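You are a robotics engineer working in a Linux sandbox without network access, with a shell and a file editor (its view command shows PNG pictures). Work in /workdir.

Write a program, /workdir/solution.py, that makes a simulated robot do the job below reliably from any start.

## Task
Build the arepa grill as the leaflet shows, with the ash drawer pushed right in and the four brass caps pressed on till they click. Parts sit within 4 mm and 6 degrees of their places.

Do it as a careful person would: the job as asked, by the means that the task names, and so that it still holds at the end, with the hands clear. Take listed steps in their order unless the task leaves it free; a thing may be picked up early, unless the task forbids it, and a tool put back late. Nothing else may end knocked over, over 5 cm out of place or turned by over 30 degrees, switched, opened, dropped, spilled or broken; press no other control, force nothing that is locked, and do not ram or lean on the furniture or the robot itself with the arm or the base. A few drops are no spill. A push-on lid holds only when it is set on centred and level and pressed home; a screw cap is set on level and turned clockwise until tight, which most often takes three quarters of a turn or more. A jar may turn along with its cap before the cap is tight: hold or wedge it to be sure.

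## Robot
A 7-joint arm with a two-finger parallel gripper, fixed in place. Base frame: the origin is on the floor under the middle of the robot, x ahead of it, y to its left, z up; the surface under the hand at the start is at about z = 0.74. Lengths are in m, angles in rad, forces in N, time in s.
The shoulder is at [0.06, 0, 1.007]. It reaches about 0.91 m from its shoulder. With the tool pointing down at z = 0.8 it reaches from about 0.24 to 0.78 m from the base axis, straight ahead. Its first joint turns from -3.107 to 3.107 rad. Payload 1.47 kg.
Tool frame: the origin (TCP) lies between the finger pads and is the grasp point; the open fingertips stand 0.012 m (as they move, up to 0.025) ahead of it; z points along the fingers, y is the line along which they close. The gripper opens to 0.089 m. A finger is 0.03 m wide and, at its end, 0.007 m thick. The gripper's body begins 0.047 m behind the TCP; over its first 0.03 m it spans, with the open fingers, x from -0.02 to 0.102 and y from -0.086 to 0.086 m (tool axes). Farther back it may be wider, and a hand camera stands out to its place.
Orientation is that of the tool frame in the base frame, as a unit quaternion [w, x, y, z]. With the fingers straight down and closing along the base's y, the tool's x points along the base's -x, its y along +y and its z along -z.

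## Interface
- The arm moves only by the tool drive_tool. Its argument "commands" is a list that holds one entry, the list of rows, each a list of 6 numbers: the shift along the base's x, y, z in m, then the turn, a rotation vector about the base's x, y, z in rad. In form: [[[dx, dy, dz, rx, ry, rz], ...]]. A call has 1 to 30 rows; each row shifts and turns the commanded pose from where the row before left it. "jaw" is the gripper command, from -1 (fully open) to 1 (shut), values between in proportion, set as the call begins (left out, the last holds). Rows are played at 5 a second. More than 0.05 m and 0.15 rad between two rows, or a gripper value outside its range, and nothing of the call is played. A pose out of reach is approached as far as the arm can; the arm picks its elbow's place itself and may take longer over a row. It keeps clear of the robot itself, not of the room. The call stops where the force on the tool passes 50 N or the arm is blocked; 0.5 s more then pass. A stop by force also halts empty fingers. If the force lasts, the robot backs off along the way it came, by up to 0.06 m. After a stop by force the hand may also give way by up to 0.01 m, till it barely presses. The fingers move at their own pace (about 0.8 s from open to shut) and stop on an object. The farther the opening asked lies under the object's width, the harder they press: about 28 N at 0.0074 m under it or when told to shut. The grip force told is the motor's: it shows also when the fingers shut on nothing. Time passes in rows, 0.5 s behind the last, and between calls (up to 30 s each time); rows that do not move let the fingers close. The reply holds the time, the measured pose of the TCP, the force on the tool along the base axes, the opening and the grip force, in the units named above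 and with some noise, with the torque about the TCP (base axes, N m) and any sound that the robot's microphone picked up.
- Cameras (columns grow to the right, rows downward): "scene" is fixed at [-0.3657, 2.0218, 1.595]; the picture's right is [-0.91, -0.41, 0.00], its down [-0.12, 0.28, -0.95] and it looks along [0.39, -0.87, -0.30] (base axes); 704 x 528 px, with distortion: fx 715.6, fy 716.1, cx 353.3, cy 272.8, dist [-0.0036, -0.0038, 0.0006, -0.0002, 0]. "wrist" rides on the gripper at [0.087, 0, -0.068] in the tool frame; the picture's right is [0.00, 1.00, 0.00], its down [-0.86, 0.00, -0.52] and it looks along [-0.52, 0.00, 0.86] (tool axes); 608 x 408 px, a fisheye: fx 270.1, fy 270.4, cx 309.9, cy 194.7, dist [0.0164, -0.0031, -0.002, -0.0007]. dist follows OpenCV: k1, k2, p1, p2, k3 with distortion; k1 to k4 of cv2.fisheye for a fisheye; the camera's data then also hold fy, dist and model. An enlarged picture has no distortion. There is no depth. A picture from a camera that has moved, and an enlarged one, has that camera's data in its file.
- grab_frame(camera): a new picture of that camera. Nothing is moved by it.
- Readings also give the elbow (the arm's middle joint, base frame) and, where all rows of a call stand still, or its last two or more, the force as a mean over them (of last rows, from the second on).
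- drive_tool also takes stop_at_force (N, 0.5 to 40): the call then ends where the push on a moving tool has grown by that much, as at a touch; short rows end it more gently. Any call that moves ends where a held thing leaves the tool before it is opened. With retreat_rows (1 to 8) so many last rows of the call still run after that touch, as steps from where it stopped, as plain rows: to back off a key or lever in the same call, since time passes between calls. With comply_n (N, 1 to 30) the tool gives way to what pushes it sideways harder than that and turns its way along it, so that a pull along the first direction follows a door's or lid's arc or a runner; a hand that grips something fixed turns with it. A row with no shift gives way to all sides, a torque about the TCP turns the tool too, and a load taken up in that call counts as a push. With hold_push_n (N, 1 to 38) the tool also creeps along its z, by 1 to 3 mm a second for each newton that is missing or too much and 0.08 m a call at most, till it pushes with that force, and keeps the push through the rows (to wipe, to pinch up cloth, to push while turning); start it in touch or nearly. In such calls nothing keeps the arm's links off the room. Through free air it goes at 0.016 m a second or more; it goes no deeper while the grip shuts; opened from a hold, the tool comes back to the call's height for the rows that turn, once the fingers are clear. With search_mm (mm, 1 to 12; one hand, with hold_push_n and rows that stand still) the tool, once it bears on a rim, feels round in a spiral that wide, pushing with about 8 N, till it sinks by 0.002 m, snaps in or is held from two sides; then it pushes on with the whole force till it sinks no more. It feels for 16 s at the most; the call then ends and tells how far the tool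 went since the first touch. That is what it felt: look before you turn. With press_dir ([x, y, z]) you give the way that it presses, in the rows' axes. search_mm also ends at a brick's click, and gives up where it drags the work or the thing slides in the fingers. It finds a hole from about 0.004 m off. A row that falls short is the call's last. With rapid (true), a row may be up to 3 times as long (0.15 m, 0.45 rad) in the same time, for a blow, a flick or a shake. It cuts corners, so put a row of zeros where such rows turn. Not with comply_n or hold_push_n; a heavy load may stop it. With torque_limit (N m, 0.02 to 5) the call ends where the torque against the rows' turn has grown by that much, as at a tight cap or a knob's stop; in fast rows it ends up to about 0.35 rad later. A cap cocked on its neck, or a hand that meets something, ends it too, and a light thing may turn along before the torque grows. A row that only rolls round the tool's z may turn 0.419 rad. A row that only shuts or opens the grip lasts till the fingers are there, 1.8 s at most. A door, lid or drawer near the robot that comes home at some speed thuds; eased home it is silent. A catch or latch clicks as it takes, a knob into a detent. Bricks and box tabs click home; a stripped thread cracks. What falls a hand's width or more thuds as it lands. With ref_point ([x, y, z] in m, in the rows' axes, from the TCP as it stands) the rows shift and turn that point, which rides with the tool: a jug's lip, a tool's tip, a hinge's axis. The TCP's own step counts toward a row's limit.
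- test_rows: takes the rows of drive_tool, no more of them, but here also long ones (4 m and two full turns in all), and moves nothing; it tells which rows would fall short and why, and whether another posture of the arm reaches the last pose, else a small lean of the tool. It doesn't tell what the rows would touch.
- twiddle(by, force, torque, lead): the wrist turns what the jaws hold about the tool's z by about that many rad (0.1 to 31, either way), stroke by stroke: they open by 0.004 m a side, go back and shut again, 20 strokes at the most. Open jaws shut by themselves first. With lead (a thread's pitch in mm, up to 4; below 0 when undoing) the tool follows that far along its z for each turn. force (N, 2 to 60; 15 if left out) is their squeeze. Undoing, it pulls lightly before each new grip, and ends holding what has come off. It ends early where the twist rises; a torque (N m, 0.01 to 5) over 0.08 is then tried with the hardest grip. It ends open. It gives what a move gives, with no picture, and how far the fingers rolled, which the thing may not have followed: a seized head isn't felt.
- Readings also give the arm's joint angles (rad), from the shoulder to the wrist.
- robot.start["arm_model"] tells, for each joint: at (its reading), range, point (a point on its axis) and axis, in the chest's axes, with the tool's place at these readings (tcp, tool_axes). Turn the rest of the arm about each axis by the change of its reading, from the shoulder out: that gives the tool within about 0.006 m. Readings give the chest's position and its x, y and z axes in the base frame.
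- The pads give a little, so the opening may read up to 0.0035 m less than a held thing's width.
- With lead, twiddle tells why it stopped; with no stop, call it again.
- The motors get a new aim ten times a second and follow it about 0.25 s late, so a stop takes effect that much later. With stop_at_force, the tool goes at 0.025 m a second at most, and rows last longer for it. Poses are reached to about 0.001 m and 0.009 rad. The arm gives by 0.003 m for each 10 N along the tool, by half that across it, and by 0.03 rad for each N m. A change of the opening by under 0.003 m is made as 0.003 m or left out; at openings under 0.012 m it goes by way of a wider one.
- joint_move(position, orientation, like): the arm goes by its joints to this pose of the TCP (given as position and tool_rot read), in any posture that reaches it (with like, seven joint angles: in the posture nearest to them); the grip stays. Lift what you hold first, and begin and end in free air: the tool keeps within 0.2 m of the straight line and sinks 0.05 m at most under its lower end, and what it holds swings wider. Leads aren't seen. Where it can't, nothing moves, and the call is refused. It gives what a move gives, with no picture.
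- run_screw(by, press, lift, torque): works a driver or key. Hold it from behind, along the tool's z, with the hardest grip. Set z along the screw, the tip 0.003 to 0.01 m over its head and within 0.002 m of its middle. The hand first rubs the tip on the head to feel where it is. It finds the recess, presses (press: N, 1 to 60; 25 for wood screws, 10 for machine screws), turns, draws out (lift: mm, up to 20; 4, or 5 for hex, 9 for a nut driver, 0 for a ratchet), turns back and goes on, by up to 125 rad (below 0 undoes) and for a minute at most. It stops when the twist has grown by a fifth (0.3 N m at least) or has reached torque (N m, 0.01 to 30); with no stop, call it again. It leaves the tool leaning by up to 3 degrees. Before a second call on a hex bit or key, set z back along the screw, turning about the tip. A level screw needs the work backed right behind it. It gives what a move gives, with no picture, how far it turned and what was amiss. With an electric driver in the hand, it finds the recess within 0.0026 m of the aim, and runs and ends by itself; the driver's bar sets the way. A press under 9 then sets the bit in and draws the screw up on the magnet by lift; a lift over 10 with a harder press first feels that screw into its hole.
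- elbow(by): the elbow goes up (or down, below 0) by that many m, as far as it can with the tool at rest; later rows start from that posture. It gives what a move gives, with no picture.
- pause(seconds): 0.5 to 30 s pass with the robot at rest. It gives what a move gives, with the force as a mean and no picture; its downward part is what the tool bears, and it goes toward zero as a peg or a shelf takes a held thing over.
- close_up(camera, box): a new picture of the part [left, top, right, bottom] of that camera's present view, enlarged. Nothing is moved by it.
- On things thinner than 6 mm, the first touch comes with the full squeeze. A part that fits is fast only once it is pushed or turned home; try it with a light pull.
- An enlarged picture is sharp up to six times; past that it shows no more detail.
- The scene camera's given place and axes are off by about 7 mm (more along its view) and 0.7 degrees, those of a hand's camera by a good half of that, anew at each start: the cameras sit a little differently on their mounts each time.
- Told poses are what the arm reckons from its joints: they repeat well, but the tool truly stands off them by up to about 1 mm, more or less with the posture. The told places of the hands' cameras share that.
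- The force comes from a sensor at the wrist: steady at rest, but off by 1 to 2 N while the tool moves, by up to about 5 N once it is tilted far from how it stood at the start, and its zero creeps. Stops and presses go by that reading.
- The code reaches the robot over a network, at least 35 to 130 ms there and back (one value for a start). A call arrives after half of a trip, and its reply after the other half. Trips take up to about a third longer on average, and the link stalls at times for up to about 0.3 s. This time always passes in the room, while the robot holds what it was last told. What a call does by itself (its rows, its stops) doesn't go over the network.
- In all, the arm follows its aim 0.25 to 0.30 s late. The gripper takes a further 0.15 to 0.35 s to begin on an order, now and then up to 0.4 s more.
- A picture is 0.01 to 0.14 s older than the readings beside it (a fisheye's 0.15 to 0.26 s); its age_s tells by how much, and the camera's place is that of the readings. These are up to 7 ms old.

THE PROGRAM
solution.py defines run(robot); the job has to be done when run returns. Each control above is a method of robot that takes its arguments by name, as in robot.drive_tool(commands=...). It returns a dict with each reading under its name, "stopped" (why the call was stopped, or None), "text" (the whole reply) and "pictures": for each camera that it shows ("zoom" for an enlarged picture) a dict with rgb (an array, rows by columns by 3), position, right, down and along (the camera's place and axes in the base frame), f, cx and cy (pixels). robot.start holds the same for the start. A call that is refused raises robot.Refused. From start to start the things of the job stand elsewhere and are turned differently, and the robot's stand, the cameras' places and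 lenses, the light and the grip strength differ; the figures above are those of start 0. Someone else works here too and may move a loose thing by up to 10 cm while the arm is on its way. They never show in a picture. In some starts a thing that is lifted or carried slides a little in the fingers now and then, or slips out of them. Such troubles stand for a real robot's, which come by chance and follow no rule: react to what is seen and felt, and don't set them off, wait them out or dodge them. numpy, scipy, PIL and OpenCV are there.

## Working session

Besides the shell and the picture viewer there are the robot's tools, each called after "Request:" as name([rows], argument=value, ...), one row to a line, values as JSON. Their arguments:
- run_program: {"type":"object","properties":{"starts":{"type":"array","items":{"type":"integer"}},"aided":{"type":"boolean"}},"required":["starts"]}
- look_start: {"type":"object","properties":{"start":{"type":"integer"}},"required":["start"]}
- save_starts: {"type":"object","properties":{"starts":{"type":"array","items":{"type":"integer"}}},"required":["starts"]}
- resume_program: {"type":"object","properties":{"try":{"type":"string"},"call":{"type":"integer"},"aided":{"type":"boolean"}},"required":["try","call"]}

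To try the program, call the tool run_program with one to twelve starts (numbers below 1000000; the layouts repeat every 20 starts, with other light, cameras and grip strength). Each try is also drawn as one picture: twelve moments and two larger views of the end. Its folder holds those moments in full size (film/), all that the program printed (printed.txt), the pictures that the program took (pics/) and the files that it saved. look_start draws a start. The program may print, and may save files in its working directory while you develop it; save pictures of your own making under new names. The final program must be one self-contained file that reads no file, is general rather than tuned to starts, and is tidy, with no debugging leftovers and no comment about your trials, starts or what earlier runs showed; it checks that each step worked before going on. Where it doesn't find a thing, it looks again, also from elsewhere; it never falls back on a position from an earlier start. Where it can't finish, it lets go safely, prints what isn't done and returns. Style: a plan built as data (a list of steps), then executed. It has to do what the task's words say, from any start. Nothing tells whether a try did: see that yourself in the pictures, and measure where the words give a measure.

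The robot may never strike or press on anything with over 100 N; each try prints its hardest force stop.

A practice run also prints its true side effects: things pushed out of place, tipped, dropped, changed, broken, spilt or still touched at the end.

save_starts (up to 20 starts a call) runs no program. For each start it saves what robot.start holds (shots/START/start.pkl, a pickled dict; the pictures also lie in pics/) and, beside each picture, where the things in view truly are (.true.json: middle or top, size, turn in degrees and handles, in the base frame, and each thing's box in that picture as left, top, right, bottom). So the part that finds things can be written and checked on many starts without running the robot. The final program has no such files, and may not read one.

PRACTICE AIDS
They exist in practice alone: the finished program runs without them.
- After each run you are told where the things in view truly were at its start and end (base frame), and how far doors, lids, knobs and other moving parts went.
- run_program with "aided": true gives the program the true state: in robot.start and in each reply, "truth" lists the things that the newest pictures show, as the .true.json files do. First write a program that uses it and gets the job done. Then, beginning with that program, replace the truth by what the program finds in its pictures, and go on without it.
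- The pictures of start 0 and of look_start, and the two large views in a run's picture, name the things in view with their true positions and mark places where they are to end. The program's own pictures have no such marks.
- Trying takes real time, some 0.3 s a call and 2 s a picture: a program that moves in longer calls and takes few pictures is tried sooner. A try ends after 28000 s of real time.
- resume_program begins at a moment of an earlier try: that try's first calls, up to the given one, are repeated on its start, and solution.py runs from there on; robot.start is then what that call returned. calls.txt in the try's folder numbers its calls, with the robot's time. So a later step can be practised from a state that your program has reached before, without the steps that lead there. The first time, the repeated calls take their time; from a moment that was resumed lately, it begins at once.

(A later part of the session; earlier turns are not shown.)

```bash
cd /workdir; sed -n 1,260p src/50_job.py
```

```text
# -------------------------------------------------------------------------------------- the job

BENCH_HEIGHT = 0.74
CRUISE = 0.165
SEEN, PLAINLY_SEEN = 0.45, 0.72
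DRAWER_PUSH = grips((0, -93.3, 5), [-90], 0, 0, (-18,))[0].pose


def spreads(*rows):
    """Expected shifts (millimetres) and turns (degrees) of a thing: the usual ones, then wider ones."""
    return np.array(rows) * np.repeat([MM, DEG], 3)


FROM_ABOVE = spreads([7, 7, 0, 0, 0, 3.5], [16, 16, 0, 0, 0, 8])
UNDERFOOT = spreads([2.5, 2.5, 0, 0, 0, 1.2], [8, 8, 0, 0, 0, 4])
LYING = spreads([4, 4, 1, 0, 0, 2], [12, 12, 1, 0, 0, 6])
STANDING = spreads([3, 3, 0.7, 1.2, 0.7, 1.5], [5, 5, 3, 3, 2, 3])
CRADLED = spreads([0.8, 1.5, 0.3, 0, 0, 0.3], [2, 3, 1, 0.5, 0, 1])
IN_HAND = spreads([1.2, 0.7, 1, 0.7, 0.6, 0.7], [4, 0.7, 4, 1, 3, 1], [9, 0.7, 9, 1, 9, 1])
AT_REST = {"post": STANDING, "side panel": STANDING, "end panel": STANDING, "bar": CRADLED,
           "drawer": LYING, "grate": LYING, "cap": LYING * [1, 1, 1, 0, 0, 0]}


class Builder:
    """Carries out the steps of the plan."""

    def __init__(self, robot):
        self.arm, self.scene = Arm(robot), Scene(BENCH_HEIGHT)
        self.base = self.held = self.held_by = self.taken_from = self.seat = None
        self.fitted = []

    # ------------------------------------------------------------------------------ getting about

    def raised(self, tool, clearance=CRUISE):
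        """The pose, lifted till the hand is so far above the bench."""
        lowest = apply(tool, hand_points(round(self.arm.opening, 3))[0])[:, 2].min()
        return pulled_in(shift(z=max(self.scene.height + clearance - lowest, 0)) @ tool)

    def crossing(self, goal):
        """Poses that lead from above the tool to above a goal. The empty hand goes over the whole kit; a
        part is carried no higher than the things on its way demand."""
        arm, scene, held = self.arm, self.scene, self.held
        rows = arm.rows_through([goal], 0.6 if held else 0.9)
        poses = np.array([pulled_in(pose) for pose in itertools.accumulate(rows, stepped, initial=arm.aim)])
        points, floor = hand_points(round(arm.opening, 3))[0], scene.skyline(without=[held]) + 20 * MM
        if held:
            points = np.vstack([points, apply(held.local, held.shape.skin(8 * MM))])
        else:
            floor = np.maximum(floor, CRUISE)
        lacking = np.array([(scene.height + values_at(floor, way) - way[:, 2]).max() for way in (apply(p, points) for p in poses)])
        lacking[[0, -1]] = np.maximum(lacking[[0, -1]], 0)
        least = poses[:, 2, 3] + lacking
        arch = np.minimum(np.maximum.accumulate(least), np.maximum.accumulate(least[::-1])[::-1])
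        count = np.arange(len(arch))
        poses[:, 2, 3] = (arch - 25 * MM * np.maximum(np.abs(count - count[:, None]) - 1, 0)).max(axis=1)
        return [pulled_in(pose) for pose in poses]

    def travel(self, goal, opening=None):
        """Rises, crosses the bench, and comes down to a pose."""
        arm = self.arm
        if self.held:
            opening = None
        elif arm.twisted:
            self.unfold()
        arm.lift_elbow()
        if opening is not None and abs(opening - arm.opening) > 2 * MM:
            arm.move(self.raised(arm.aim))
        arm.move(*self.crossing(goal), goal, pace=0.9 if self.held else 1.0, opening=opening)

    def unfold(self):
        """Rises well clear of the bench, and gives the arm its plainest posture."""
        arm, out = self.arm, bearing(self.arm.pose)
        arm.move(self.raised(arm.aim), self.raised(arm.aim, 0.3))
        arm.unfold(hand(apply(flat(*SHOULDER[:2], self.scene.height, out), [0.44, 0, 0.33]), out))

    def vantage(self, pose, height):
        """A pose from which the camera looks down on a place; the more steeply, the farther out it is."""
        out = bearing(pose)
        lean = np.interp(np.linalg.norm(pose[:2, 3] - SHOULDER[:2]), [0.33, 0.5], [0, CAMERA_SLANT])
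        spot = apply(flat(*pose[:2, 3], self.scene.height, out), [-0.02 - 0.09 * lean, 0, height])
        return self.raised(hand(spot, out, lean))

    def three_sides(self, pose):
        """Poses from which the camera looks down on a place from three sides."""
        out = pose[:2, 3] - SHOULDER[:2]
        middle = flat(*SHOULDER[:2] + unit(out) * np.clip(np.linalg.norm(out), 0.3, 0.72), 0, bearing(pose))
        offsets = (0, 0.1), (0.12 * np.sign(0.48 - np.linalg.norm(out)), 0), (0, -0.1)
        return [self.vantage(middle @ shift(*offset), 0.24) for offset in offsets]

    def standpoint(self, part, tool):
        """Where to look at a part from, with the fingers drawn back to this pose: a panel is hard to judge edge-on."""
        sides = [shift(z=12 * MM) @ tool @ shift(y=y) for y in (-40 * MM, 40 * MM)]
        return min(sides, key=lambda side: abs(stretch(side) - 0.4)) if "panel" in part.name else tool

    # ------------------------------------------------------------------------------------ looking

    def sight(self, thing, view, choices, pivot=None):
        """Fits a thing, with all that it carries, to a view; tells how surely it is there, if at all."""
        shape, others = self.scene.group_shape(thing), self.scene.solids(without=self.scene.group(thing))
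        best = Fit(thing.pose, 0.0, 0)
        for spread in choices:
            if best.support < PLAINLY_SEEN or thing is self.held:
                found = fit(shape, thing.pose, [view], spread, others, pivot)
                best = found if found.support > best.support + 0.07 else best
        if best.support > SEEN:
            thing.pose = best.pose
            return best.support
        return 0.0

    def close_up(self, thing, margin=8):
        return self.arm.look_at(np.vstack([other.corners() for other in self.scene.group(thing)]), margin)

    def glance(self, thing, turns=(0,)):
        """Whether a thing lies on the bench about where it was, after one of the turns, as seen from here."""
        view, last, found = self.close_up(thing, 14), thing.pose, []
        for angle in turns:
            thing.pose = flat(*last[:2, 3], self.scene.height, yaw_of(last) + angle * DEG)
            found.append((self.sight(thing, view, FROM_ABOVE), thing.pose))
        support, thing.pose = max(found, key=lambda pair: pair[0])
        return support > 0

    def inspect(self, thing, turns=(0,)):
        """The same, as seen from right above it."""
        self.travel(self.vantage(thing.pose, 0.26 if thing is self.base and self.fitted else 0.22), FULL_OPENING)
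        return self.glance(thing, turns)

    def scan(self):
        """Views of the whole bench from above."""
        stations = [hand((0.52, y, self.scene.height + 0.37), 0, CAMERA_SLANT) for y in np.linspace(0.44, -0.44, 5)]
        views = []
        for station in stations if self.arm.pose[1, 3] > 0 else stations[::-1]:
            self.travel(station, FULL_OPENING)
            views.append(self.arm.look())
        return views

    def locate(self, thing, turns=(0,)):
        """Finds a thing on the bench: where it was, else round about, else anywhere."""
        if self.inspect(thing, turns):
            return
        last, others = thing.pose, self.scene.solids(without=self.scene.group(thing))
        for look_round in (lambda: [self.arm.look()], self.scan):
            bench = Bench(look_round(), self.scene.height)
            found = bench.caps(others) if thing.name == "cap" else bench.find(thing.name, self.scene.group_shape(thing), others)
            for thing.pose in sorted(found[:4], key=lambda pose: apart(pose, last)[0] > 0.15)[:3]:
                if self.inspect(thing, LOOKALIKES.get(thing.name, [0])):
                    return
        thing.pose = last
        raise Trouble(f"the {thing.name} was not found")

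    def look_round_base(self):
        """Makes sure of where the base is, and of the loose parts near it."""
        if self.held:
            self.put_down(self.taken_from)
        self.locate(self.base)
        near = [part for part in self.scene.named("grate", "cap", "drawer")
                if part.carrier is None and apart(part.pose, self.base.pose)[0] < 0.3]
        for part in [part for part in near if not self.glance(part)]:
            self.locate(part)

    def calibrate(self):
        """Learns how the camera sits on the hand, and, by touch, how high the bench is."""
        arm, base, views = self.arm, self.base, []
        out = bearing(base.pose)
        for yaw, lean in ((-90 * DEG, 0), (0, 0), (90 * DEG, 0), (0, CAMERA_SLANT)):
            spot = apply(flat(*base.pose[:3, 3], out + yaw), [-0.02 - 0.04 * lean, 0, 0.22 - 0.05 * lean])
            self.travel(pulled_in(hand(spot, out + yaw, lean)), FULL_OPENING)
            views.append(self.close_up(base, 14))
        _, base.pose, support = fit_mount(views, base.shape, base.pose)
        if support < SEEN:
            raise Trouble("the base is not where it was")
        touch = hand(apply(base.pose, [0, 0, PLATE_TOP * MM + fingertip(0)]), out)
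        self.travel(shift(z=15 * MM) @ touch, 0.0)
        untouched = arm.feel(shift(z=-7 * MM) @ touch, 4, stride=1.5 * MM)
        error = arm.pose[2, 3] - touch[2, 3]
        arm.move(shift(z=40 * MM) @ touch)
        if untouched or abs(error) > 6 * MM:
            raise Trouble("the base was not felt where it was seen")
        self.scene.height += error
        arm.mount_error, base.pose, _ = fit_mount(views, base.shape, shift(z=error) @ base.pose)

    def survey(self):
        """Finds all the parts, and what else is on the bench."""
        scene = self.scene = Scene(self.scene.height)

        def add(name):
            for pose in bench.find(name, loaded_shape(name, PACKED.get(name, ())), scene.solids()):
                thing = Thing(name, pose)
                scene.things += [thing, *(Thing(part, pose @ place, thing) for part, place in PACKED.get(name, ()))]
                return thing
            raise Trouble(f"the {name} was not found")

        views = self.scan()
        bench = Bench(views, scene.height)
        self.base = add("base")
        self.calibrate()
        for view in views:
            view.pose = view.told @ self.arm.mount_error
        bench = Bench(views, scene.height)
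        found = [add(name) for name in ("rack", "grate", "drawer", "holder")]
        caps = bench.caps(scene.solids())[:4]
        if len(caps) < 4:
            raise Trouble("not all the caps were found")
        scene.things += [Thing("cap", pose) for pose in caps]
        top, clutter = bench.top_and_clutter(scene.solids())
        scene.to_edge, scene.to_clutter = distance_from(~top), distance_from(clutter)
        for thing in *found, self.base:
            self.locate(thing, LOOKALIKES.get(thing.name, [0]))

    # ------------------------------------------------------------------------ taking and leaving

    def reach_in(self, tool):
        """Brings the open fingers from just behind a pose to it."""
        self.arm.settle(tool @ BACK_OFF)
        if not self.arm.feel(tool, 8):
            self.arm.move(tool @ BACK_OFF, pace=0.4)
            raise Trouble("the fingers met something")

    def pinch(self, grip):
        self.arm.grip(0)
        if not 0.4 * grip.width < self.arm.opening or abs(self.arm.opening - grip.width) > 4 * MM:
            self.open_and_leave(grip)
            raise Trouble("the fingers did not close on the part")

    def open_and_leave(self, grip):
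        self.arm.grip(min(max(grip.opening, self.arm.opening + 4 * MM), FULL_OPENING))
        self.arm.move(pulled_in(self.arm.aim @ BACK_OFF), pace=0.4)

    def take(self, part, grip):
        arm, carrier = self.arm, part.carrier
        self.travel(self.standpoint(part, part.pose @ grip.pose @ BACK_OFF), grip.opening)
        if not self.sight(part, self.close_up(part), AT_REST[part.name]):
            self.locate(part.carrier or part)
            raise Trouble(f"the {part.name} was not where it had been")
        self.reach_in(part.pose @ grip.pose)
        self.pinch(grip)
        self.held, self.held_by, self.taken_from = part, grip, part.pose
        part.carrier, part.local, arm.sounds = arm, inv(grip.pose), ""
        if not arm.feel(shift(z=KINDS[part.name].lift) @ arm.aim, 30):
            if not self.lost_hold:
                arm.feel(self.holding(self.taken_from), 10)
                self.let_go(carrier)
            raise Trouble(f"the {part.name} did not come free")

    def let_go(self, carrier=None):
        self.held.hand_over(carrier)
        self.held = None
        self.open_and_leave(self.held_by)

    @property
    def lost_hold(self):
        return self.held is not None and self.arm.opening < 0.4 * self.held_by.width

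    def holding(self, pose):
        """The tool's pose that gives the held part this pose."""
        return pose @ inv(self.held.local)

    def check_hold(self, view):
        if not self.sight(self.held, view, IN_HAND, pivot=inv(self.held.local)):
            raise Trouble(f"the {self.held.name} is not seen in the fingers")
```

```bash
cd /workdir; sed -n 261,510p src/50_job.py
```

```text
    def put_down(self, spot):
        """Lays the held part on the bench."""
        part = self.held
        self.travel(self.holding(shift(z=30 * MM) @ spot))
        self.arm.feel(self.holding(shift(z=-4 * MM) @ spot), 4)
        self.let_go()
        part.pose = spot

    def set_aside(self, part, kept_free, suits=lambda spot: True):
        """Moves a loose part to a free spot that suits."""
        for spot in free_spots(self.scene, part, kept_free)[:400]:
            choice = suits(spot) and choose_grip(self.scene, part, CARRYING_GRIPS[part.name], [spot])
            if choice:
                self.take(part, choice[0])
                self.put_down(spot)
                self.locate(part)
                return
        raise Trouble(f"there is no place for the {part.name}")

    # ----------------------------------------------------------------------------------- the base

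    def clear_way(self, route):
        """Moves loose parts out of the way of the base, of the drawer, and of the hand."""
        swept, beside = working_area(route)
        for part in self.scene.named("grate", "cap"):
            if part.carrier is None and (self.scene.cover([part]) & (swept | beside if part.name == "cap" else swept)).any():
                self.set_aside(part, swept | beside)

    def drag(self, sense, leg):
        """Draws the base along a leg of its route, as far as one grip allows."""
        arm, base, scene = self.arm, self.base, self.scene
        others, way = scene.solids(without=scene.group(base)), unit(leg[-1][:3, 3] - leg[0][:3, 3])

        def merit(grip):
            tools = [pose @ grip.pose for pose in leg]
            free = list(itertools.takewhile(lambda tool: usable(scene, grip, tool, others, 0), tools))
            lever = 0 if sense else np.cross(way, tools[0][:3, 3] - leg[0][:3, 3])[2]
            return len(free) - 20 * abs(lever) - 0.1 * max(abs(wrist_roll(tool)) for tool in tools), grip, free

        options = [merit(grip) for grip in rib_grips(sense) if usable(scene, grip, base.pose @ grip.entry, scene.solids(), 0)]
        _, grip, tools = max(options, key=lambda option: option[0], default=(0, None, []))
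        if len(tools) < 3:
            raise Trouble("the base cannot be gripped")
        self.travel(base.pose @ grip.entry @ BACK_OFF, grip.opening)
        if not self.sight(base, self.close_up(base), UNDERFOOT):
            return
        self.reach_in(base.pose @ grip.entry)
        if not sense:
            self.pinch(grip)
            tools.append(shift(*3 * MM * unit(tools[-1][:3, 3] - tools[-3][:3, 3])) @ tools[-1])
        try:
            pressed = [shift(z=-2 * MM * abs(sense)) @ tool for tool in tools]
            arm.feel(pressed[0], 35)
            for first in range(1, len(pressed), 5):
                some = pressed[first:first + 5]
                rows = [step_between(*pair) / 2 for pair in zip([arm.aim, *some], some) for _ in range(2)]
                if not arm.drive(rows, stop_at_force=35) or sense and abs(arm.torque[2]) < 0.15:
                    break
            else:
                arm.drive([STILL] * 3)
        finally:
            moved = arm.pose @ inv(grip.pose)
            base.pose = flat(*moved[:2, 3], scene.height, yaw_of(moved))
            if sense:
                arm.feel(arm.aim @ inv(grip.pose) @ grip.entry, 15)
            self.open_and_leave(grip)

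    def place_base(self):
        """Brings the base to where the arm can work all round it, and clears the drawer's lane."""
        for _ in range(8):
            self.look_round_base()
            legs = base_route(self.scene)
            self.clear_way([self.base.pose, *(pose for _, leg in legs for pose in leg)])
            if not legs:
                return
            self.drag(*legs[0])
        raise Trouble("the base could not be brought into place")

    def clear_lane(self):
        self.look_round_base()
        self.clear_way([self.base.pose])

    # ---------------------------------------------------------------------------- fitting a part

    def at(self, seat, out=0.0, height=0.0):
        """The tool's pose that holds the part so far out of, and above, its seat."""
        return self.holding(self.base.pose @ shift(y=-out, z=height) @ seat)

    def short_of(self, seat):
        """How far the held part still is from its seat, along the base's axes."""
        return (inv(self.base.pose) @ self.held.pose)[:3, 3] - seat[:3, 3]

    def line_up(self, seat, out, height):
        """Carries the held part to a pose off its seat, and sights it and the grill there."""
        part, base = self.held, self.base
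        self.travel(self.at(seat, out, height))
        around = np.vstack([apply(base.pose @ seat, part.shape.corners), part.corners()])
        view = self.arm.look_at(np.vstack([around + side for side in box(25, 25, 0) * MM]))
        self.check_hold(view)
        if not self.sight(base, view, UNDERFOOT, pivot=shift(*seat[:3, 3])):
            self.locate(base)
            raise Trouble("the base is not where it was")

    def lower_in(self, seat):
        """Lowers the held part into its seat, and lets go once it is felt to be there."""
        arm, mouth = self.arm, KINDS[self.held.name].mouth
        self.line_up(seat, 0, mouth + 20 * MM)
        arm.settle(self.at(seat, height=mouth + 10 * MM))
        arm.feel(self.at(seat, height=-6 * MM), 10, stride=4 * MM)
        short = self.short_of(seat)[2]
        if short > KINDS[self.held.name].play:
            arm.feel(shift(z=mouth + 20 * MM - short) @ arm.aim, 30)
            raise Trouble(f"the {self.held.name} did not go down")
        self.let_go(self.base)

    def slide_in(self, seat):
        """Sets the drawer down before the grill, and runs it in between the rails."""
        arm = self.arm
        self.line_up(seat, 60 * MM, CRUISE)
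        for out, height in (DRAWER_RUN + 10 * MM, CRUISE), (DRAWER_RUN + 10 * MM, 30 * MM):
            arm.lift_elbow()
            arm.move(self.at(seat, out, height), pace=0.7)
        arm.settle(self.at(seat, DRAWER_RUN, 15 * MM))
        arm.feel(self.at(seat, DRAWER_RUN, 1 * MM), 4)
        arm.feel(self.at(seat, 6 * MM, 1 * MM), 10)
        if -self.short_of(seat)[1] > KINDS["drawer"].play:
            arm.feel(self.at(seat, DRAWER_RUN + 10 * MM, 2 * MM), 30)
            raise Trouble("the drawer did not go in")
        self.let_go(self.base)

    def push(self, contact, way, run, force, done):
        """Pushes with shut fingers, from so far before the pose where they should meet resistance, deeper and
        deeper till done holds for how far before it they are; tells whether it came to that."""
        arm, start = self.arm, shift(*-run * way) @ contact
        arm.move(start @ BACK_OFF, opening=0.0, pace=0.5)
        arm.move(start, pace=0.4)
        for depth in 10 * MM, 20 * MM, 32 * MM:
            arm.feel(shift(*depth * way) @ contact, force, stride=2 * MM)
            home = done((contact[:3, 3] - arm.pose[:3, 3]) @ way)
            if home:
                break
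        arm.move(start, start @ BACK_OFF, pace=0.4)
        return home

    def push_drawer(self):
        drawer, way = self.fitted[-1], self.base.pose[:3, 1]
        if not self.push(self.base.pose @ self.seat @ DRAWER_PUSH, way, 30 * MM, 10, lambda short: short < 2 * MM):
            raise Trouble("the drawer did not go right in")
        drawer.local = self.seat
        self.check_place(drawer, 4 * MM)

    def press_cap(self):
        contact = hand(apply(self.base.pose @ self.seat, [0, 0, CAP_TOP * MM + fingertip(0)]), heading(self.arm.aim))
        if not self.push(contact, np.array([0, 0, -1.0]), 12 * MM, 40, lambda short: "snap" in self.arm.sounds):
            raise Trouble("the cap did not click")

    def fetch(self, name, seat):
        """Takes the nearest spare part of that name with a grip that also serves at its seat."""
        scene, kind = self.scene, KINDS[name]
        part = min((part for part in scene.named(name) if part not in self.fitted),
                   key=lambda part: (part.carrier is not self.base, np.linalg.norm(part.pose[:2, 3] - SHOULDER[:2])))
        goals = [self.base.pose @ seat @ turn(z=angle * DEG) for angle in kind.turns]
        if not choose_grip(scene, part, kind.grips, goals) and part.carrier is None:
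            self.set_aside(part, working_area([self.base.pose])[1],
                           lambda spot: choose_grip(scene, part, kind.grips, goals, spot))
        choice = choose_grip(scene, part, kind.grips, goals)
        if not choice:
            raise Trouble(f"there is no grip for the {name}")
        self.seat = inv(self.base.pose) @ choice[1]
        self.take(part, choice[0])

    def check_place(self, part, allowance):
        """Checks by sight that a part sits in its seat."""
        if self.arm.opening < self.held_by.width:
            self.arm.grip(self.held_by.opening)
        self.arm.settle(self.standpoint(part, self.arm.aim))
        seen = self.sight(part, self.close_up(part), AT_REST[part.name])
        distance, angle = apart(part.local, self.seat)
        if not seen or distance > allowance or angle > 5 * DEG:
            raise Trouble(f"the {part.name} is not seen in its place")

    def mount(self, name, seat, way):
        """Fits a part in the given way."""
        if not self.held:
            self.fetch(name, seat)
        part = self.held
        way(self, self.seat)
        if name != "drawer":
            part.local = self.seat
            self.check_place(part, 4 * MM)
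            part.local = self.seat
        self.fitted.append(part)

    def withdraw(self):
        self.inspect(self.base)

    def attempt(self, step):
        """Carries out a step, and tries again after trouble; tells whether it was done."""
        for _ in range(4):
            try:
                if self.lost_hold:
                    self.find_fallen()
                    return False
                step.action(self, *step.arguments)
                return True
            except (Trouble, self.arm.robot.Refused) as trouble:
                print(f"{step.title}: {trouble}")
        return False


Step = namedtuple("Step", "title action arguments", defaults=[()])
POST_FOOT = SOCKET_TOP - TENON
CORNERS = [(x, y) for y in (SOCKET_Y, -SOCKET_Y) for x in (-SOCKET_X, SOCKET_X)]


def mounting(name, places, way, *finish):
    """The steps that fit a part in each of the places, and finish each with the (title, action) pairs."""
    return [step for number, place in enumerate(places, 1)
            for step in (Step(f"{name} {number} of {len(places)}", Builder.mount, (name, part_pose(*place), way)),
                         *(Step(f"{title} {name} {number}", action) for title, action in finish))]


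PLAN = [
    Step("unfolding the arm", Builder.unfold),
    Step("finding the parts", Builder.survey),
    Step("base", Builder.place_base),
    *mounting("post", [(x, y, POST_FOOT) for x, y in CORNERS], Builder.lower_in),
    *mounting("side panel", [(0, y, SOCKET_TOP) for y in (SOCKET_Y, -SOCKET_Y)], Builder.lower_in),
    *mounting("end panel", [(x, 0, SOCKET_TOP, 90) for x in (-SOCKET_X, SOCKET_X)], Builder.lower_in),
    Step("clearing the drawer's lane", Builder.clear_lane),
    *mounting("drawer", [(0, STOP_Y - 2.5 - DRAWER_BACK, PLATE_TOP)], Builder.slide_in, ("pushing in", Builder.push_drawer)),
    *mounting("grate", [(0, 0, SOCKET_TOP + LEDGE_TOP)], Builder.lower_in),
    *mounting("bar", [(x, 0, SOCKET_TOP + NOTCH_FLOOR + 5) for x in NOTCHES], Builder.lower_in),
    *mounting("cap", [(x, y, POST_FOOT + POST_TOP) for x, y in CORNERS], Builder.lower_in, ("pressing on", Builder.press_cap)),
    Step("withdrawing", Builder.withdraw),
]


def run(robot):
    builder = Builder(robot)
    for number, step in enumerate(PLAN):
        if not builder.attempt(step):
            print("Not done:", ", ".join(step.title for step in PLAN[number:]))
            return
```

```bash
cd /workdir; cat dev/spy.py; cat dev/h3.py; cat dev/dp.py dev/v.py mk.sh
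```

```text
# ---- development only: logging
import pickle as _pk, time as _time
_T0=_time.time()
_S={'n':0,'robot':None,'fits':[],'calls':0,'clock':0,'truth':None}
def _f(a,k=1000,d=1): return '['+' '.join(f'{x*k:.{d}f}' for x in a)+']'
_read0=Arm.read
def _read(self,reply):
    _read0(self,reply); _S['clock']=reply.get('clock',0)
    extra={k:v for k,v in reply.items() if 'sound' in k or 'heard' in k}
    if reply.get('stopped') or extra or 'out of reach' in reply['text']:
        print(f"    c{_S['calls']} t{_S['clock']:.0f} at {_f(reply['position'])} F{_f(self.force,1)} w{self.opening*1000:.1f} {'touch' if 'as much as was asked' in (reply.get('stopped') or '') else reply.get('stopped')} {extra or ''}",'OUT OF REACH' if 'out of reach' in reply['text'] else '')
    new={k for k in set(reply)-_S.setdefault('keys',set(reply)) if not k.startswith(('stopped in','mean','joints all'))}
    if new: print('    new keys',{k:reply[k] for k in new if k!='pictures'}); _S['keys']|=new
Arm.read=_read
class _Robot:
    def __init__(s,r): s._r=r; s.start=r.start; s.Refused=r.Refused
    def __getattr__(s,n):
        f=getattr(s._r,n)
        def g(**k):
            _S['calls']+=1; r=f(**k)
            if 'truth' in r: _S['truth']=r['truth']
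            for w in ('click','thud','crack','heard','sound'):
                if w in r['text'].lower(): print(f"    c{_S['calls']} SOUND",[l for l in r['text'].splitlines() if w in l.lower()]); break
            open('texts.txt','a').write(f"--{_S['calls']} {n} { {a:b for a,b in k.items() if a!='commands'} }\n{r['text']}\n")
            return r
        return g
_sight0=Builder.sight
def _sight(self,thing,view,spread,pivot=None,**k):
    before=thing.pose; rs=[]
    global fit
    f0=fit
    def f1(*a,**kk):
        r=f0(*a,**kk); rs.append(r); return r
    fit=f1
    try: ok=_sight0(self,thing,view,spread,pivot,**k)
    finally: fit=f0
    r=min(rs,key=lambda r:np.abs(r.pose-thing.pose).sum()) if ok else max(rs,key=lambda r:r.support)
    P=np.eye(4) if pivot is None else pivot
    d=step_between(np.eye(4),inv(before@P)@r.pose@P); _S['n']+=1
    tr=''
    if _S['truth']:
        c=apply(r.pose,thing.shape.middle); key={'side panel':'notched','end panel':'ledged'}.get(thing.name,thing.name)
        ts=[t for t in _S['truth'] if key in t['name']]
        if ts:
            t=min(ts,key=lambda t:np.linalg.norm(c-t['centre'])); tr=f" vs truth {_f(c-t['centre'])} yaw {wrap(yaw_of(r.pose)/DEG-t['yaw'],90):.1f} tilt {t['tilt']}"
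            if thing is self.held: tr+=f" slid {_f(self.arm.pose[:3,:3].T@(t['centre']-apply(self.arm.pose@inv(self.held_by.pose),thing.shape.middle)))}"
    print(f"  s{_S['n']} c{_S['calls']} {thing.name}{' (held)' if thing is self.held else ''} sup {'>'.join('%.2f'%x.support for x in rs)}/{r.samples}{'' if ok else ' UNSEEN'} d{_f(d[:3])}{_f(d[3:],1/DEG)}{tr}")
    _pk.dump(dict(name=thing.name,rgb=cv2.imencode('.jpg',view.rgb,[1,97])[1],focal=view.focal,centre=view.centre,fisheye=view.fisheye,pose=view.pose,told=view.told,tool=self.arm.pose,opening=self.arm.opening,
        before=before,after=r.pose,spread=spread,pivot=pivot,group=[(t.name,inv(thing.pose)@t.pose) for t in self.scene.group(thing)],
        others=[(t.name,t.pose) for t in self.scene.things if t not in self.scene.group(thing)]),open(f"s{_S['n']:03d}.pkl",'wb'))
    return ok
Builder.sight=_sight
def _wrap(cls,name,show):
    f=getattr(cls,name)
    def g(self,*a,**k):
        show(self,*a); return f(self,*a,**k)
    setattr(cls,name,g)
_wrap(Builder,'take',lambda s,p,g:print(f"  take {p.name} {_f(p.pose[:3,3])} cost {g.cost:.1f} lean {tilt_of(g.pose@turn(x=np.pi))/DEG:.0f} w {g.width*1e3:.0f} stretch {stretch(p.pose@g.pose):.3f} roll {wrist_roll(p.pose@g.pose)/DEG:.0f}"))
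_wrap(Builder,'drag',lambda s,k,r:print(f"  drag {k} {len(r)} from {_f(r[0][:2,3])} {yaw_of(r[0])/DEG:.0f} to {_f(r[-1][:2,3])} {yaw_of(r[-1])/DEG:.0f}"))
_wrap(Builder,'let_go',lambda s,*a:print(f"  let go at {_f((inv(s.base.pose)@s.held.pose)[:3,3])} F{_f(s.arm.force,1)} w{s.arm.opening*1000:.1f}"))
_push0=Builder.push
def _push(self,c,w,r,f,done):
    def d(s): print(f"  push short {s*1000:.1f} F{_f(self.arm.force,1)} {self.arm.sounds}"); return done(s)
    return _push0(self,c,w,r,f,d)
Builder.push=_push
_wrap(Builder,'place_base',lambda s:print(f"  height {s.scene.height:.4f} mount {_f(s.arm.mount_error[:3,3])}"))
def _dump(b,**more):
    T=b.scene.things
    _pk.dump(dict(height=b.scene.height,err=b.arm.mount_error,things=[(t.name,t.pose,None if t.carrier is None else 'arm' if t.carrier is b.arm else T.index(t.carrier)) for t in T],
        fitted=[T.index(t) for t in b.fitted],step=_S['step'],edge=b.scene.to_edge.astype(np.float16),clutter=b.scene.to_clutter.astype(np.float16),
        held=b.held and (T.index(b.held),tuple(b.held_by),b.taken_from,b.seat),**more),open(f"state_{_S['calls']:04d}.pkl",'wb'))
def _keep(b,v):
    return dict(rgb=cv2.imencode('.jpg',v.rgb,[1,97])[1],focal=v.focal,centre=v.centre,fisheye=v.fisheye,pose=v.pose,told=v.told,tool=b.arm.pose,opening=b.arm.opening,truth=_S['truth'])
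def _fallen(b):
    _dump(b); part=b.held; P=part.pose; call=_S['calls']; print(f"  DROPPED {part.name} c{call} from {_f(P[:3,3])}")
    part.hand_over(None); b.held=None; vs=[]; b.arm.robot.grab_frame(camera='scene')
    for yaw,lean in ((0,None),(70,0),(-70,0)):
        t=b.vantage(P,.26) if lean is None else pulled_in(hand(apply(flat(*P[:2,3],b.scene.height,bearing(P)+yaw*DEG),[-.02,0,.28]),bearing(P)+yaw*DEG))
        b.travel(t,FULL_OPENING); vs.append(_keep(b,b.arm.look())); vs.append(_keep(b,b.arm.look_at(box(120,120,0)*MM+[*P[:2,3],b.scene.height])))
    for y in np.linspace(.44,-.44,5):
        b.travel(hand((.52,y,b.scene.height+.37),0,CAMERA_SLANT),FULL_OPENING); vs.append(_keep(b,b.arm.look()))
    _pk.dump(dict(views=vs,call=call,name=part.name,pose=P),open('drop.pkl','wb'))
if not hasattr(Builder,'find_fallen'): Builder.find_fallen=_fallen
def _titled(step):
    def g(b,*a):
        print(f"== {step.title} c{_S['calls']} t{_S['clock']:.0f} cpu{_time.process_time():.0f} real{_time.time()-_T0:.0f} rss{__import__('resource').getrusage(0).ru_maxrss>>10}")
        _S['step']=_TITLES.index(step.title); _dump(b)
        return getattr(b,step.action.__name__)(*a)
    return step._replace(action=g)
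_TITLES=[s.title for s in PLAN]
_el0=Arm.lift_elbow
_rd1=Arm.read
def _rd(self,r): _rd1(self,r); _S['J']=np.array(r['joint angles'])
Arm.read=_rd
def _el(self):
    c,t,J=_S['calls'],_S['clock'],_S['J']; _el0(self)
    if _S['calls']>c: print(f"  elbow c{c} {_S['clock']-t:.1f}s {_f(J,1/DEG,0)} > {_f(_S['J'],1/DEG,0)}")
Arm.lift_elbow=_el
_wrap(Builder,'unfold',lambda s:print(f"  unfold c{_S['calls']}"))
PLAN=[_titled(s) for s in PLAN]
_run0=run
def run(robot):
    _run0(_Robot(robot)); print(" "*2600+f"END c{_S['calls']} t{_S['clock']:.0f} cpu{_time.process_time():.0f} real{_time.time()-_T0:.0f} rss{__import__('resource').getrusage(0).ru_maxrss>>10}")

# ---- harness: lets go of parts on the way, and records views of where they land
def _record(b,part,P,n):
    b.held=None; b.scene.things.remove(part); vs=[]; b.arm.move(shift(z=.02)@b.arm.aim); before=_S.get('last_truth')
    for t in b.three_sides(P):
        b.travel(t,FULL_OPENING); vs.append(_keep(b,b.arm.look()))
    key={'side panel':'notched','end panel':'ledged'}.get(part.name,part.name); known=[apply(t.pose,t.shape.middle) for t in b.scene.named(part.name)]+_S['lost']
    ts=[t for v in vs for t in v['truth'] if key in t['name'] and all(np.linalg.norm(k-t['centre'])>.008 for k in known)]
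    true=ts[-1] if ts else None; c=np.array(true['centre']) if true else np.r_[P[:2,3],b.scene.height]
    if true: _S['lost'].append(c)
    print(f"  LANDED {part.name} from {_f(P[:3,3],d=0)} -> {true}")
    r=(part.shape.radius+.02 if true else .13)
    for t in b.three_sides(shift(*c))[::-1]:
        b.travel(t,FULL_OPENING); vs.append(_keep(b,b.arm.look_at(box(r,r,0)+c)))
    T=b.scene.things
    _pk.dump(dict(views=vs,name=part.name,pose=P,true=true,lost=list(_S['lost']),height=b.scene.height,things=[(t.name,t.pose,T.index(t.carrier) if t.carrier else None) for t in T],
        edge=b.scene.to_edge.astype(np.float16),clutter=b.scene.to_clutter.astype(np.float16)),open(f'fall{n:02d}.pkl','wb'))
def _drop(b,name,seat,way,rng,n):
    b.fetch(name,seat); part=b.held; arm=b.arm
    goal=b.at(b.seat,60*MM,CRUISE) if name=='drawer' else b.at(b.seat,0,KINDS[name].mouth+20*MM)
    rows=arm.rows_through([*b.crossing(goal),goal],.9); k=int(rng.uniform(0,1)*len(rows))
    if k>2: arm.drive(rows[:k-2])
    P=part.pose; arm.drive(rows[max(k-2,0):k+1]+[STILL]*3,jaw=1-2*(b.held_by.width+.005)/FULL_OPENING); arm.aim=arm.pose
    _record(b,part,part.pose,n)
def run(robot):
    robot=_Robot(robot); b=Builder(robot); _S['lost']=[]; seed=int(robot.start['pictures']['wrist']['rgb'].astype(np.int64).sum()); rng=np.random.default_rng(seed)
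    role=seed%5; n=0; print('ROLE',role)
    for step in PLAN[:-1]:
        name=step.arguments[0] if step.arguments else None; i=int(step.title.split()[-3]) if name else 0
        if role<2: drop=name=='post' or name=='cap' and i<3 or name=='bar' and i<3 or name and 'panel' in name and i==1; skip=not drop and step not in PLAN[:3]
        elif role==2: drop=name=='post' and i>2 or name in('drawer','grate') or name and 'panel' in name; skip=not drop and step not in PLAN[:5]
        else: drop=name=='bar' and i in(1,4,6) or name=='cap'; skip='pressing' in step.title
        if skip: continue
        if drop:
            print('== DROP',step.title,_S['calls'],_S['clock']); n+=1
            try: _drop(b,*step.arguments,rng,n)
            except (Trouble,robot.Refused) as e:
                print('harness:',e)
                if b.held: b.arm.grip(b.held_by.opening); _record(b,b.held,b.held.pose,n)
        elif not b.attempt(step): break
    print(" "*2600+f"END c{_S['calls']} t{_S['clock']:.0f} cpu{_time.process_time():.0f} real{_time.time()-_T0:.0f} rss0")
def _ff(b): _record(b,b.held,b.held.pose,90)
Builder.find_fallen=_ff
# python dev/dp.py RUN [idx...] -> views after a drop
exec(open('/workdir/dev/tools.py').read())
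def dview(d):
    rgb=cv2.imdecode(d['rgb'],1) if d['rgb'].ndim<3 else d['rgb']
    v=View(dict(rgb=rgb,f=d['focal'][0],fy=d['focal'][1],cx=d['centre'][0],cy=d['centre'][1],position=d['told'][:3,3],right=d['told'][:3,0],down=d['told'][:3,1],along=d['told'][:3,2]),[(finger_shape(round(d['opening'],3)),d['tool'])],np.eye(4))
    v.fisheye=d['fisheye']; v.pose=d['pose']; v.tool=d['tool']; return v
def drop(run):
    D=pickle.load(open(f'/workdir/runs/{run}/drop.pkl','rb')); D['V']=[dview(d) for d in D['views']]; return D
if __name__=='__main__':
    ims=[]
    for a in sys.argv[1:]:
        if '_' in a: D=drop(a); run=a; continue
        v=D['V'][int(a)]; im=(255*(v.rgb/255.)**0.75).astype(np.uint8).copy()
        u=v.project(np.r_[D['pose'][:2,3],.74][None])[0]; cv2.drawMarker(im,tuple(int(x) for x in u),(255,0,0),0,8)
        cv2.putText(im,f"{run} {a} {D['name']}",(5,15),0,.5,(255,255,0),1); ims.append(im)
    sheet(ims,min(3,len(ims)))
# python dev/v.py RUNDIR n n n -> overlays of recorded fits
exec(open('/workdir/dev/tools.py').read())
def rec(run,n):
    d=pickle.load(open(f'/workdir/runs/{run}/s{int(n):03d}.pkl','rb'))
    if d['rgb'].ndim<3: d['rgb']=cv2.imdecode(d['rgb'],1)
    v=View(dict(rgb=d['rgb'],f=d['focal'][0],fy=d['focal'][1],cx=d['centre'][0],cy=d['centre'][1],position=d['told'][:3,3],right=d['told'][:3,0],down=d['told'][:3,1],along=d['told'][:3,2]),[(finger_shape(round(d['opening'],3)),d['tool'])],np.eye(4))
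    v.fisheye=d['fisheye']; v.pose=d['pose']; d['view']=v
    d['shape']=loaded_shape(d['name'],[(n,p) for n,p in d['group'] if n!=d['name']]); d['solids']=[(SHAPES[n],p) for n,p in d['others']]
    return d
if __name__=='__main__':
    ims=[]; run=None
    for a in sys.argv[1:]:
        if '_' in a: run=a; continue
        d=rec(run,a); im=draw(d['view'],[(d['shape'],d['after'])],d['solids'],k=1.0 if len(sys.argv)>5 else 1.3)
        cv2.putText(im,f"{run} {a} {d['name']}",(5,15),0,.5,(255,255,0),1); ims.append(im)
    sheet(ims,min(3,len(ims)))
#!/bin/sh
# ./mk.sh -> dev build with logging; ./mk.sh final -> clean build
cd /workdir; if [ "$1" = final ]; then cat src/*.py > solution.py; else cat src/*.py dev/spy.py $1 > solution.py; fi; python -m py_compile solution.py
```

```bash
cd /workdir; cut -c1-190 runs/016_start54/printed.txt | grep -v "^ *$" | sed -n 1,90p
```

```text
ROLE 1
== unfolding the arm c0 t0 cpu1 real0 rss120
  unfold c0
== finding the parts c2 t5 cpu1 real8 rss120
    c23 t54 at [530.4 -59.1 776.3] F[-0.2 0.3 0.1] w0.0 touch  
  s1 c27 rack sup 0.69>0.69/949 d[-2.3 -3.2 0.0][0.0 0.0 -0.4]
  s2 c27 rack sup 0.26>0.26/975 UNSEEN d[4.7 1.9 0.0][0.0 0.0 -0.9]
    c28 t76 at [448.3 183.4 959.5] F[-0.1 0.3 -0.2] w88.9 None  OUT OF REACH
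    new keys {'out of reach, approached as far as the arm can': 'row 1'}
  elbow c27 3.8s [-19 -33 46 151 48 29 -35] > [-4 -28 32 153 33 23 -24]
  s3 c30 grate sup 0.87/482 d[-2.5 -2.1 0.0][0.0 0.0 -0.1] vs truth [0.1 0.7 -0.7] yaw -0.0 tilt 0
  s4 c32 drawer sup 0.88/573 d[-0.4 0.6 0.0][0.0 0.0 -0.2] vs truth [-0.2 1.2 0.3] yaw -0.6 tilt 0
  s5 c34 holder sup 0.30>0.30/357 UNSEEN d[-8.7 -12.9 0.0][0.0 0.0 -0.1]
  s6 c34 holder sup 0.78/373 d[-7.6 0.1 0.0][0.0 0.0 -0.1]
  s7 c36 base sup 0.76/833 d[0.2 0.1 0.0][0.0 0.0 -0.0] vs truth [-0.2 0.1 3.8] yaw -0.2 tilt 0
  s8 c36 base sup 0.68>0.68/829 d[-0.2 -0.1 0.0][0.0 0.0 -0.0] vs truth [-0.1 0.1 3.8] yaw -0.2 tilt 0
== base c36 t91 cpu23 real199 rss255
  height 0.7398 mount [0.9 3.1 1.7]
  s9 c38 base sup 0.75/831 d[-0.3 -0.0 0.0][0.0 0.0 -0.0] vs truth [-0.2 0.4 3.8] yaw -0.2 tilt 0
  s10 c39 grate sup 0.87/404 d[-2.0 -0.8 0.0][0.0 0.0 0.0] vs truth [-1.8 -0.3 -0.7] yaw -0.0 tilt 0
  s11 c40 cap sup 0.95/68 d[-3.9 -2.9 0.0][0.0 0.0 -0.8]
  s12 c41 cap sup 0.97/36 d[-4.6 -2.4 0.0][0.0 0.0 -0.9]
  s13 c42 cap sup 0.95/35 d[-4.5 -3.6 0.0][0.0 0.0 0.4]
  s14 c43 cap sup 1.00/13 d[-5.7 -3.4 0.0][0.0 0.0 0.0]
  take cap [392.9 -172.4 739.8] cost 0.0 lean 0 w 28 stretch 0.299 roll -26
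  s15 c46 cap sup 0.87/198 d[1.8 -1.2 1.4][0.0 0.0 0.0]
    c53 t117 at [349.3 10.1 768.7] F[-0.2 0.2 -0.4] w27.7 touch  
  let go at [-71.3 -179.3 0.9] F[-0.2 0.2 -0.4] w27.7
  s16 c58 cap sup 0.90/84 d[-1.1 -0.0 0.0][0.0 0.0 -0.2]
  drag 0 10 from [529.9 -58.6] -89 to [554.7 -58.6] -89
  s17 c61 base sup 0.87/618 d[-0.2 0.6 0.0][0.0 0.0 0.0] vs truth [0.3 0.6 3.8] yaw -0.2 tilt 0
  s18 c73 base sup 0.75/843 d[-0.7 -0.1 0.0][0.0 0.0 -0.4] vs truth [-0.3 0.7 3.8] yaw -0.4 tilt 0
  s19 c74 grate sup 0.89/392 d[0.1 0.1 0.0][0.0 0.0 0.0] vs truth [-1.8 -0.1 -0.7] yaw -0.0 tilt 0
  s20 c75 cap sup 1.00/35 d[0.1 0.1 0.0][0.0 0.0 0.2]
  s21 c76 cap sup 0.97/63 d[0.1 2.0 0.0][0.0 0.0 -1.3]
  s22 c77 cap sup 0.96/35 d[-0.0 0.1 0.0][0.0 0.0 -0.4]
  s23 c78 cap sup 0.00>0.00/0 UNSEEN d[0.0 0.0 0.0][0.0 0.0 -0.0]
  s24 c80 cap sup 0.89/78 d[1.5 -1.8 0.0][0.0 0.0 0.1]
  drag 0 6 from [550.8 -59.3] -89 to [555.6 -59.3] -89
  s25 c83 base sup 0.84/617 d[-0.3 0.6 0.0][0.0 0.0 -0.0] vs truth [0.3 1.0 3.8] yaw -0.4 tilt 0
  s26 c97 base sup 0.75/843 d[-0.4 -0.5 0.0][0.0 0.0 -0.2] vs truth [-0.6 0.9 3.8] yaw -0.6 tilt 0
  s27 c98 grate sup 0.87/389 d[-0.1 0.0 0.0][0.0 0.0 0.0] vs truth [-1.8 -0.1 -0.7] yaw 0.0 tilt 0
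  s28 c99 cap sup 1.00/35 d[-0.2 -0.0 0.0][0.0 0.0 0.1]
  s29 c100 cap sup 0.95/63 d[-0.3 0.1 0.0][0.0 0.0 -0.2]
  s30 c101 cap sup 0.96/35 d[-0.0 0.0 0.0][0.0 0.0 0.3]
  s31 c102 cap sup 0.00>0.00/0 UNSEEN d[0.0 0.0 0.0][0.0 0.0 -0.0]
  s32 c104 cap sup 0.87/78 d[0.1 0.2 0.0][0.0 0.0 -0.4]
  drag 0 6 from [552.5 -59.1] -90 to [557.4 -59.1] -90
  s33 c107 base sup 0.85/615 d[-0.2 0.6 0.0][0.0 0.0 -0.0] vs truth [0.1 1.1 3.8] yaw -0.6 tilt 0
  s34 c121 base sup 0.75/853 d[-0.3 -0.3 0.0][0.0 0.0 -0.4] vs truth [-0.6 1.0 3.8] yaw -0.6 tilt 0
  s35 c122 grate sup 0.88/394 d[0.2 0.1 0.0][0.0 0.0 -0.0] vs truth [-1.7 0.0 -0.7] yaw -0.0 tilt 0
  s36 c123 cap sup 1.00/35 d[0.2 0.2 0.0][0.0 0.0 -0.1]
  s37 c124 cap sup 0.96/63 d[0.1 0.1 0.0][0.0 0.0 -0.3]
  s38 c125 cap sup 0.97/32 d[0.1 0.1 0.0][0.0 0.0 0.4]
  s39 c126 cap sup 0.00>0.00/0 UNSEEN d[0.0 0.0 0.0][0.0 0.0 -0.0]
  s40 c128 cap sup 0.90/78 d[0.2 0.0 0.0][0.0 0.0 -0.2]
  drag 0 6 from [552.5 -59.0] -90 to [557.3 -59.0] -90
  s41 c131 base sup 0.85/617 d[-0.1 0.5 0.0][0.0 0.0 -0.0] vs truth [-0.1 1.1 3.8] yaw -0.6 tilt 0
  s42 c143 base sup 0.75/845 d[-0.7 -0.2 0.0][0.0 0.0 -0.2] vs truth [-0.8 1.0 3.8] yaw -0.6 tilt 0
  s43 c144 grate sup 0.88/394 d[-0.2 -0.0 0.0][0.0 0.0 0.0] vs truth [-1.8 -0.0 -0.7] yaw 0.0 tilt 0
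  s44 c145 cap sup 1.00/35 d[-0.1 -0.0 0.0][0.0 0.0 0.2]
  s45 c146 cap sup 0.97/63 d[-0.1 -0.1 0.0][0.0 0.0 -0.2]
  s46 c147 cap sup 1.00/32 d[-0.1 -0.2 0.0][0.0 0.0 -0.4]
  s47 c148 cap sup 0.00>0.00/0 UNSEEN d[0.0 0.0 0.0][0.0 0.0 -0.0]
  s48 c150 cap sup 0.94/78 d[-0.2 -0.0 0.0][0.0 0.0 0.1]
  drag 0 6 from [552.3 -59.0] -90 to [557.1 -59.0] -90
  s49 c153 base sup 0.85/615 d[-0.2 0.7 0.0][0.0 0.0 -0.0] vs truth [-0.1 1.2 3.8] yaw -0.6 tilt 0
  s50 c165 base sup 0.76/847 d[-0.3 -0.3 0.0][0.0 0.0 -0.4] vs truth [-0.9 1.3 3.8] yaw -0.7 tilt 0
  s51 c166 grate sup 0.87/401 d[0.1 0.3 0.0][0.0 0.0 -0.0] vs truth [-1.7 0.3 -0.7] yaw -0.0 tilt 0
  s52 c167 cap sup 1.00/35 d[0.1 0.2 0.0][0.0 0.0 -0.1]
  s53 c168 cap sup 0.95/66 d[0.2 0.2 0.0][0.0 0.0 -0.4]
  s54 c169 cap sup 0.00>0.00/0 UNSEEN d[-0.0 0.0 0.0][0.0 0.0 0.0]
  s55 c171 cap sup 0.86/81 d[0.1 -0.1 0.0][0.0 0.0 0.1]
  drag 0 6 from [553.2 -58.7] -90 to [558.0 -58.7] -90
  s56 c174 base sup 0.84/616 d[0.1 0.6 0.0][0.0 0.0 -0.0] vs truth [-0.3 1.2 3.8] yaw -0.7 tilt 0
  s57 c187 base sup 0.76/857 d[-0.6 -0.4 0.0][0.0 0.0 -0.4] vs truth [-0.3 1.3 3.8] yaw 0.0 tilt 0
  s58 c188 grate sup 0.87/401 d[-0.2 0.2 0.0][0.0 0.0 -0.0] vs truth [-2.0 0.4 -0.7] yaw -0.0 tilt 0
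  s59 c189 cap sup 1.00/32 d[-0.1 0.1 0.0][0.0 0.0 0.2]
  s60 c190 cap sup 0.95/70 d[-0.1 0.1 0.0][0.0 0.0 -0.1]
  s61 c191 cap sup 0.00>0.00/0 UNSEEN d[-0.0 0.0 0.0][0.0 0.0 0.0]
  s62 c193 cap sup 0.88/81 d[0.1 0.0 0.0][0.0 0.0 -0.0]
  drag 0 6 from [554.8 -58.7] -90 to [559.7 -58.7] -90
  s63 c196 base sup 0.85/615 d[0.1 0.7 0.0][0.0 0.0 0.0] vs truth [0.5 1.2 3.8] yaw 0.1 tilt 0
  s64 c207 base sup 0.76/847 d[-0.6 -0.3 0.0][0.0 0.0 -0.3] vs truth [-0.1 1.4 3.8] yaw -0.1 tilt 0
  s65 c208 grate sup 0.87/401 d[0.1 -0.1 0.0][0.0 0.0 0.0] vs truth [-1.8 0.3 -0.7] yaw -0.0 tilt 0
  s66 c209 cap sup 1.00/30 d[0.0 -0.2 0.0][0.0 0.0 0.2]
  s67 c210 cap sup 0.96/67 d[-0.0 -0.1 0.0][0.0 0.0 0.3]
  s68 c211 cap sup 0.00>0.00/0 UNSEEN d[-0.0 0.0 0.0][0.0 0.0 0.0]
  s69 c213 cap sup 0.91/78 d[-0.2 0.1 0.0][0.0 0.0 0.1]
  drag 0 6 from [555.9 -58.6] -90 to [560.8 -58.6] -90
```

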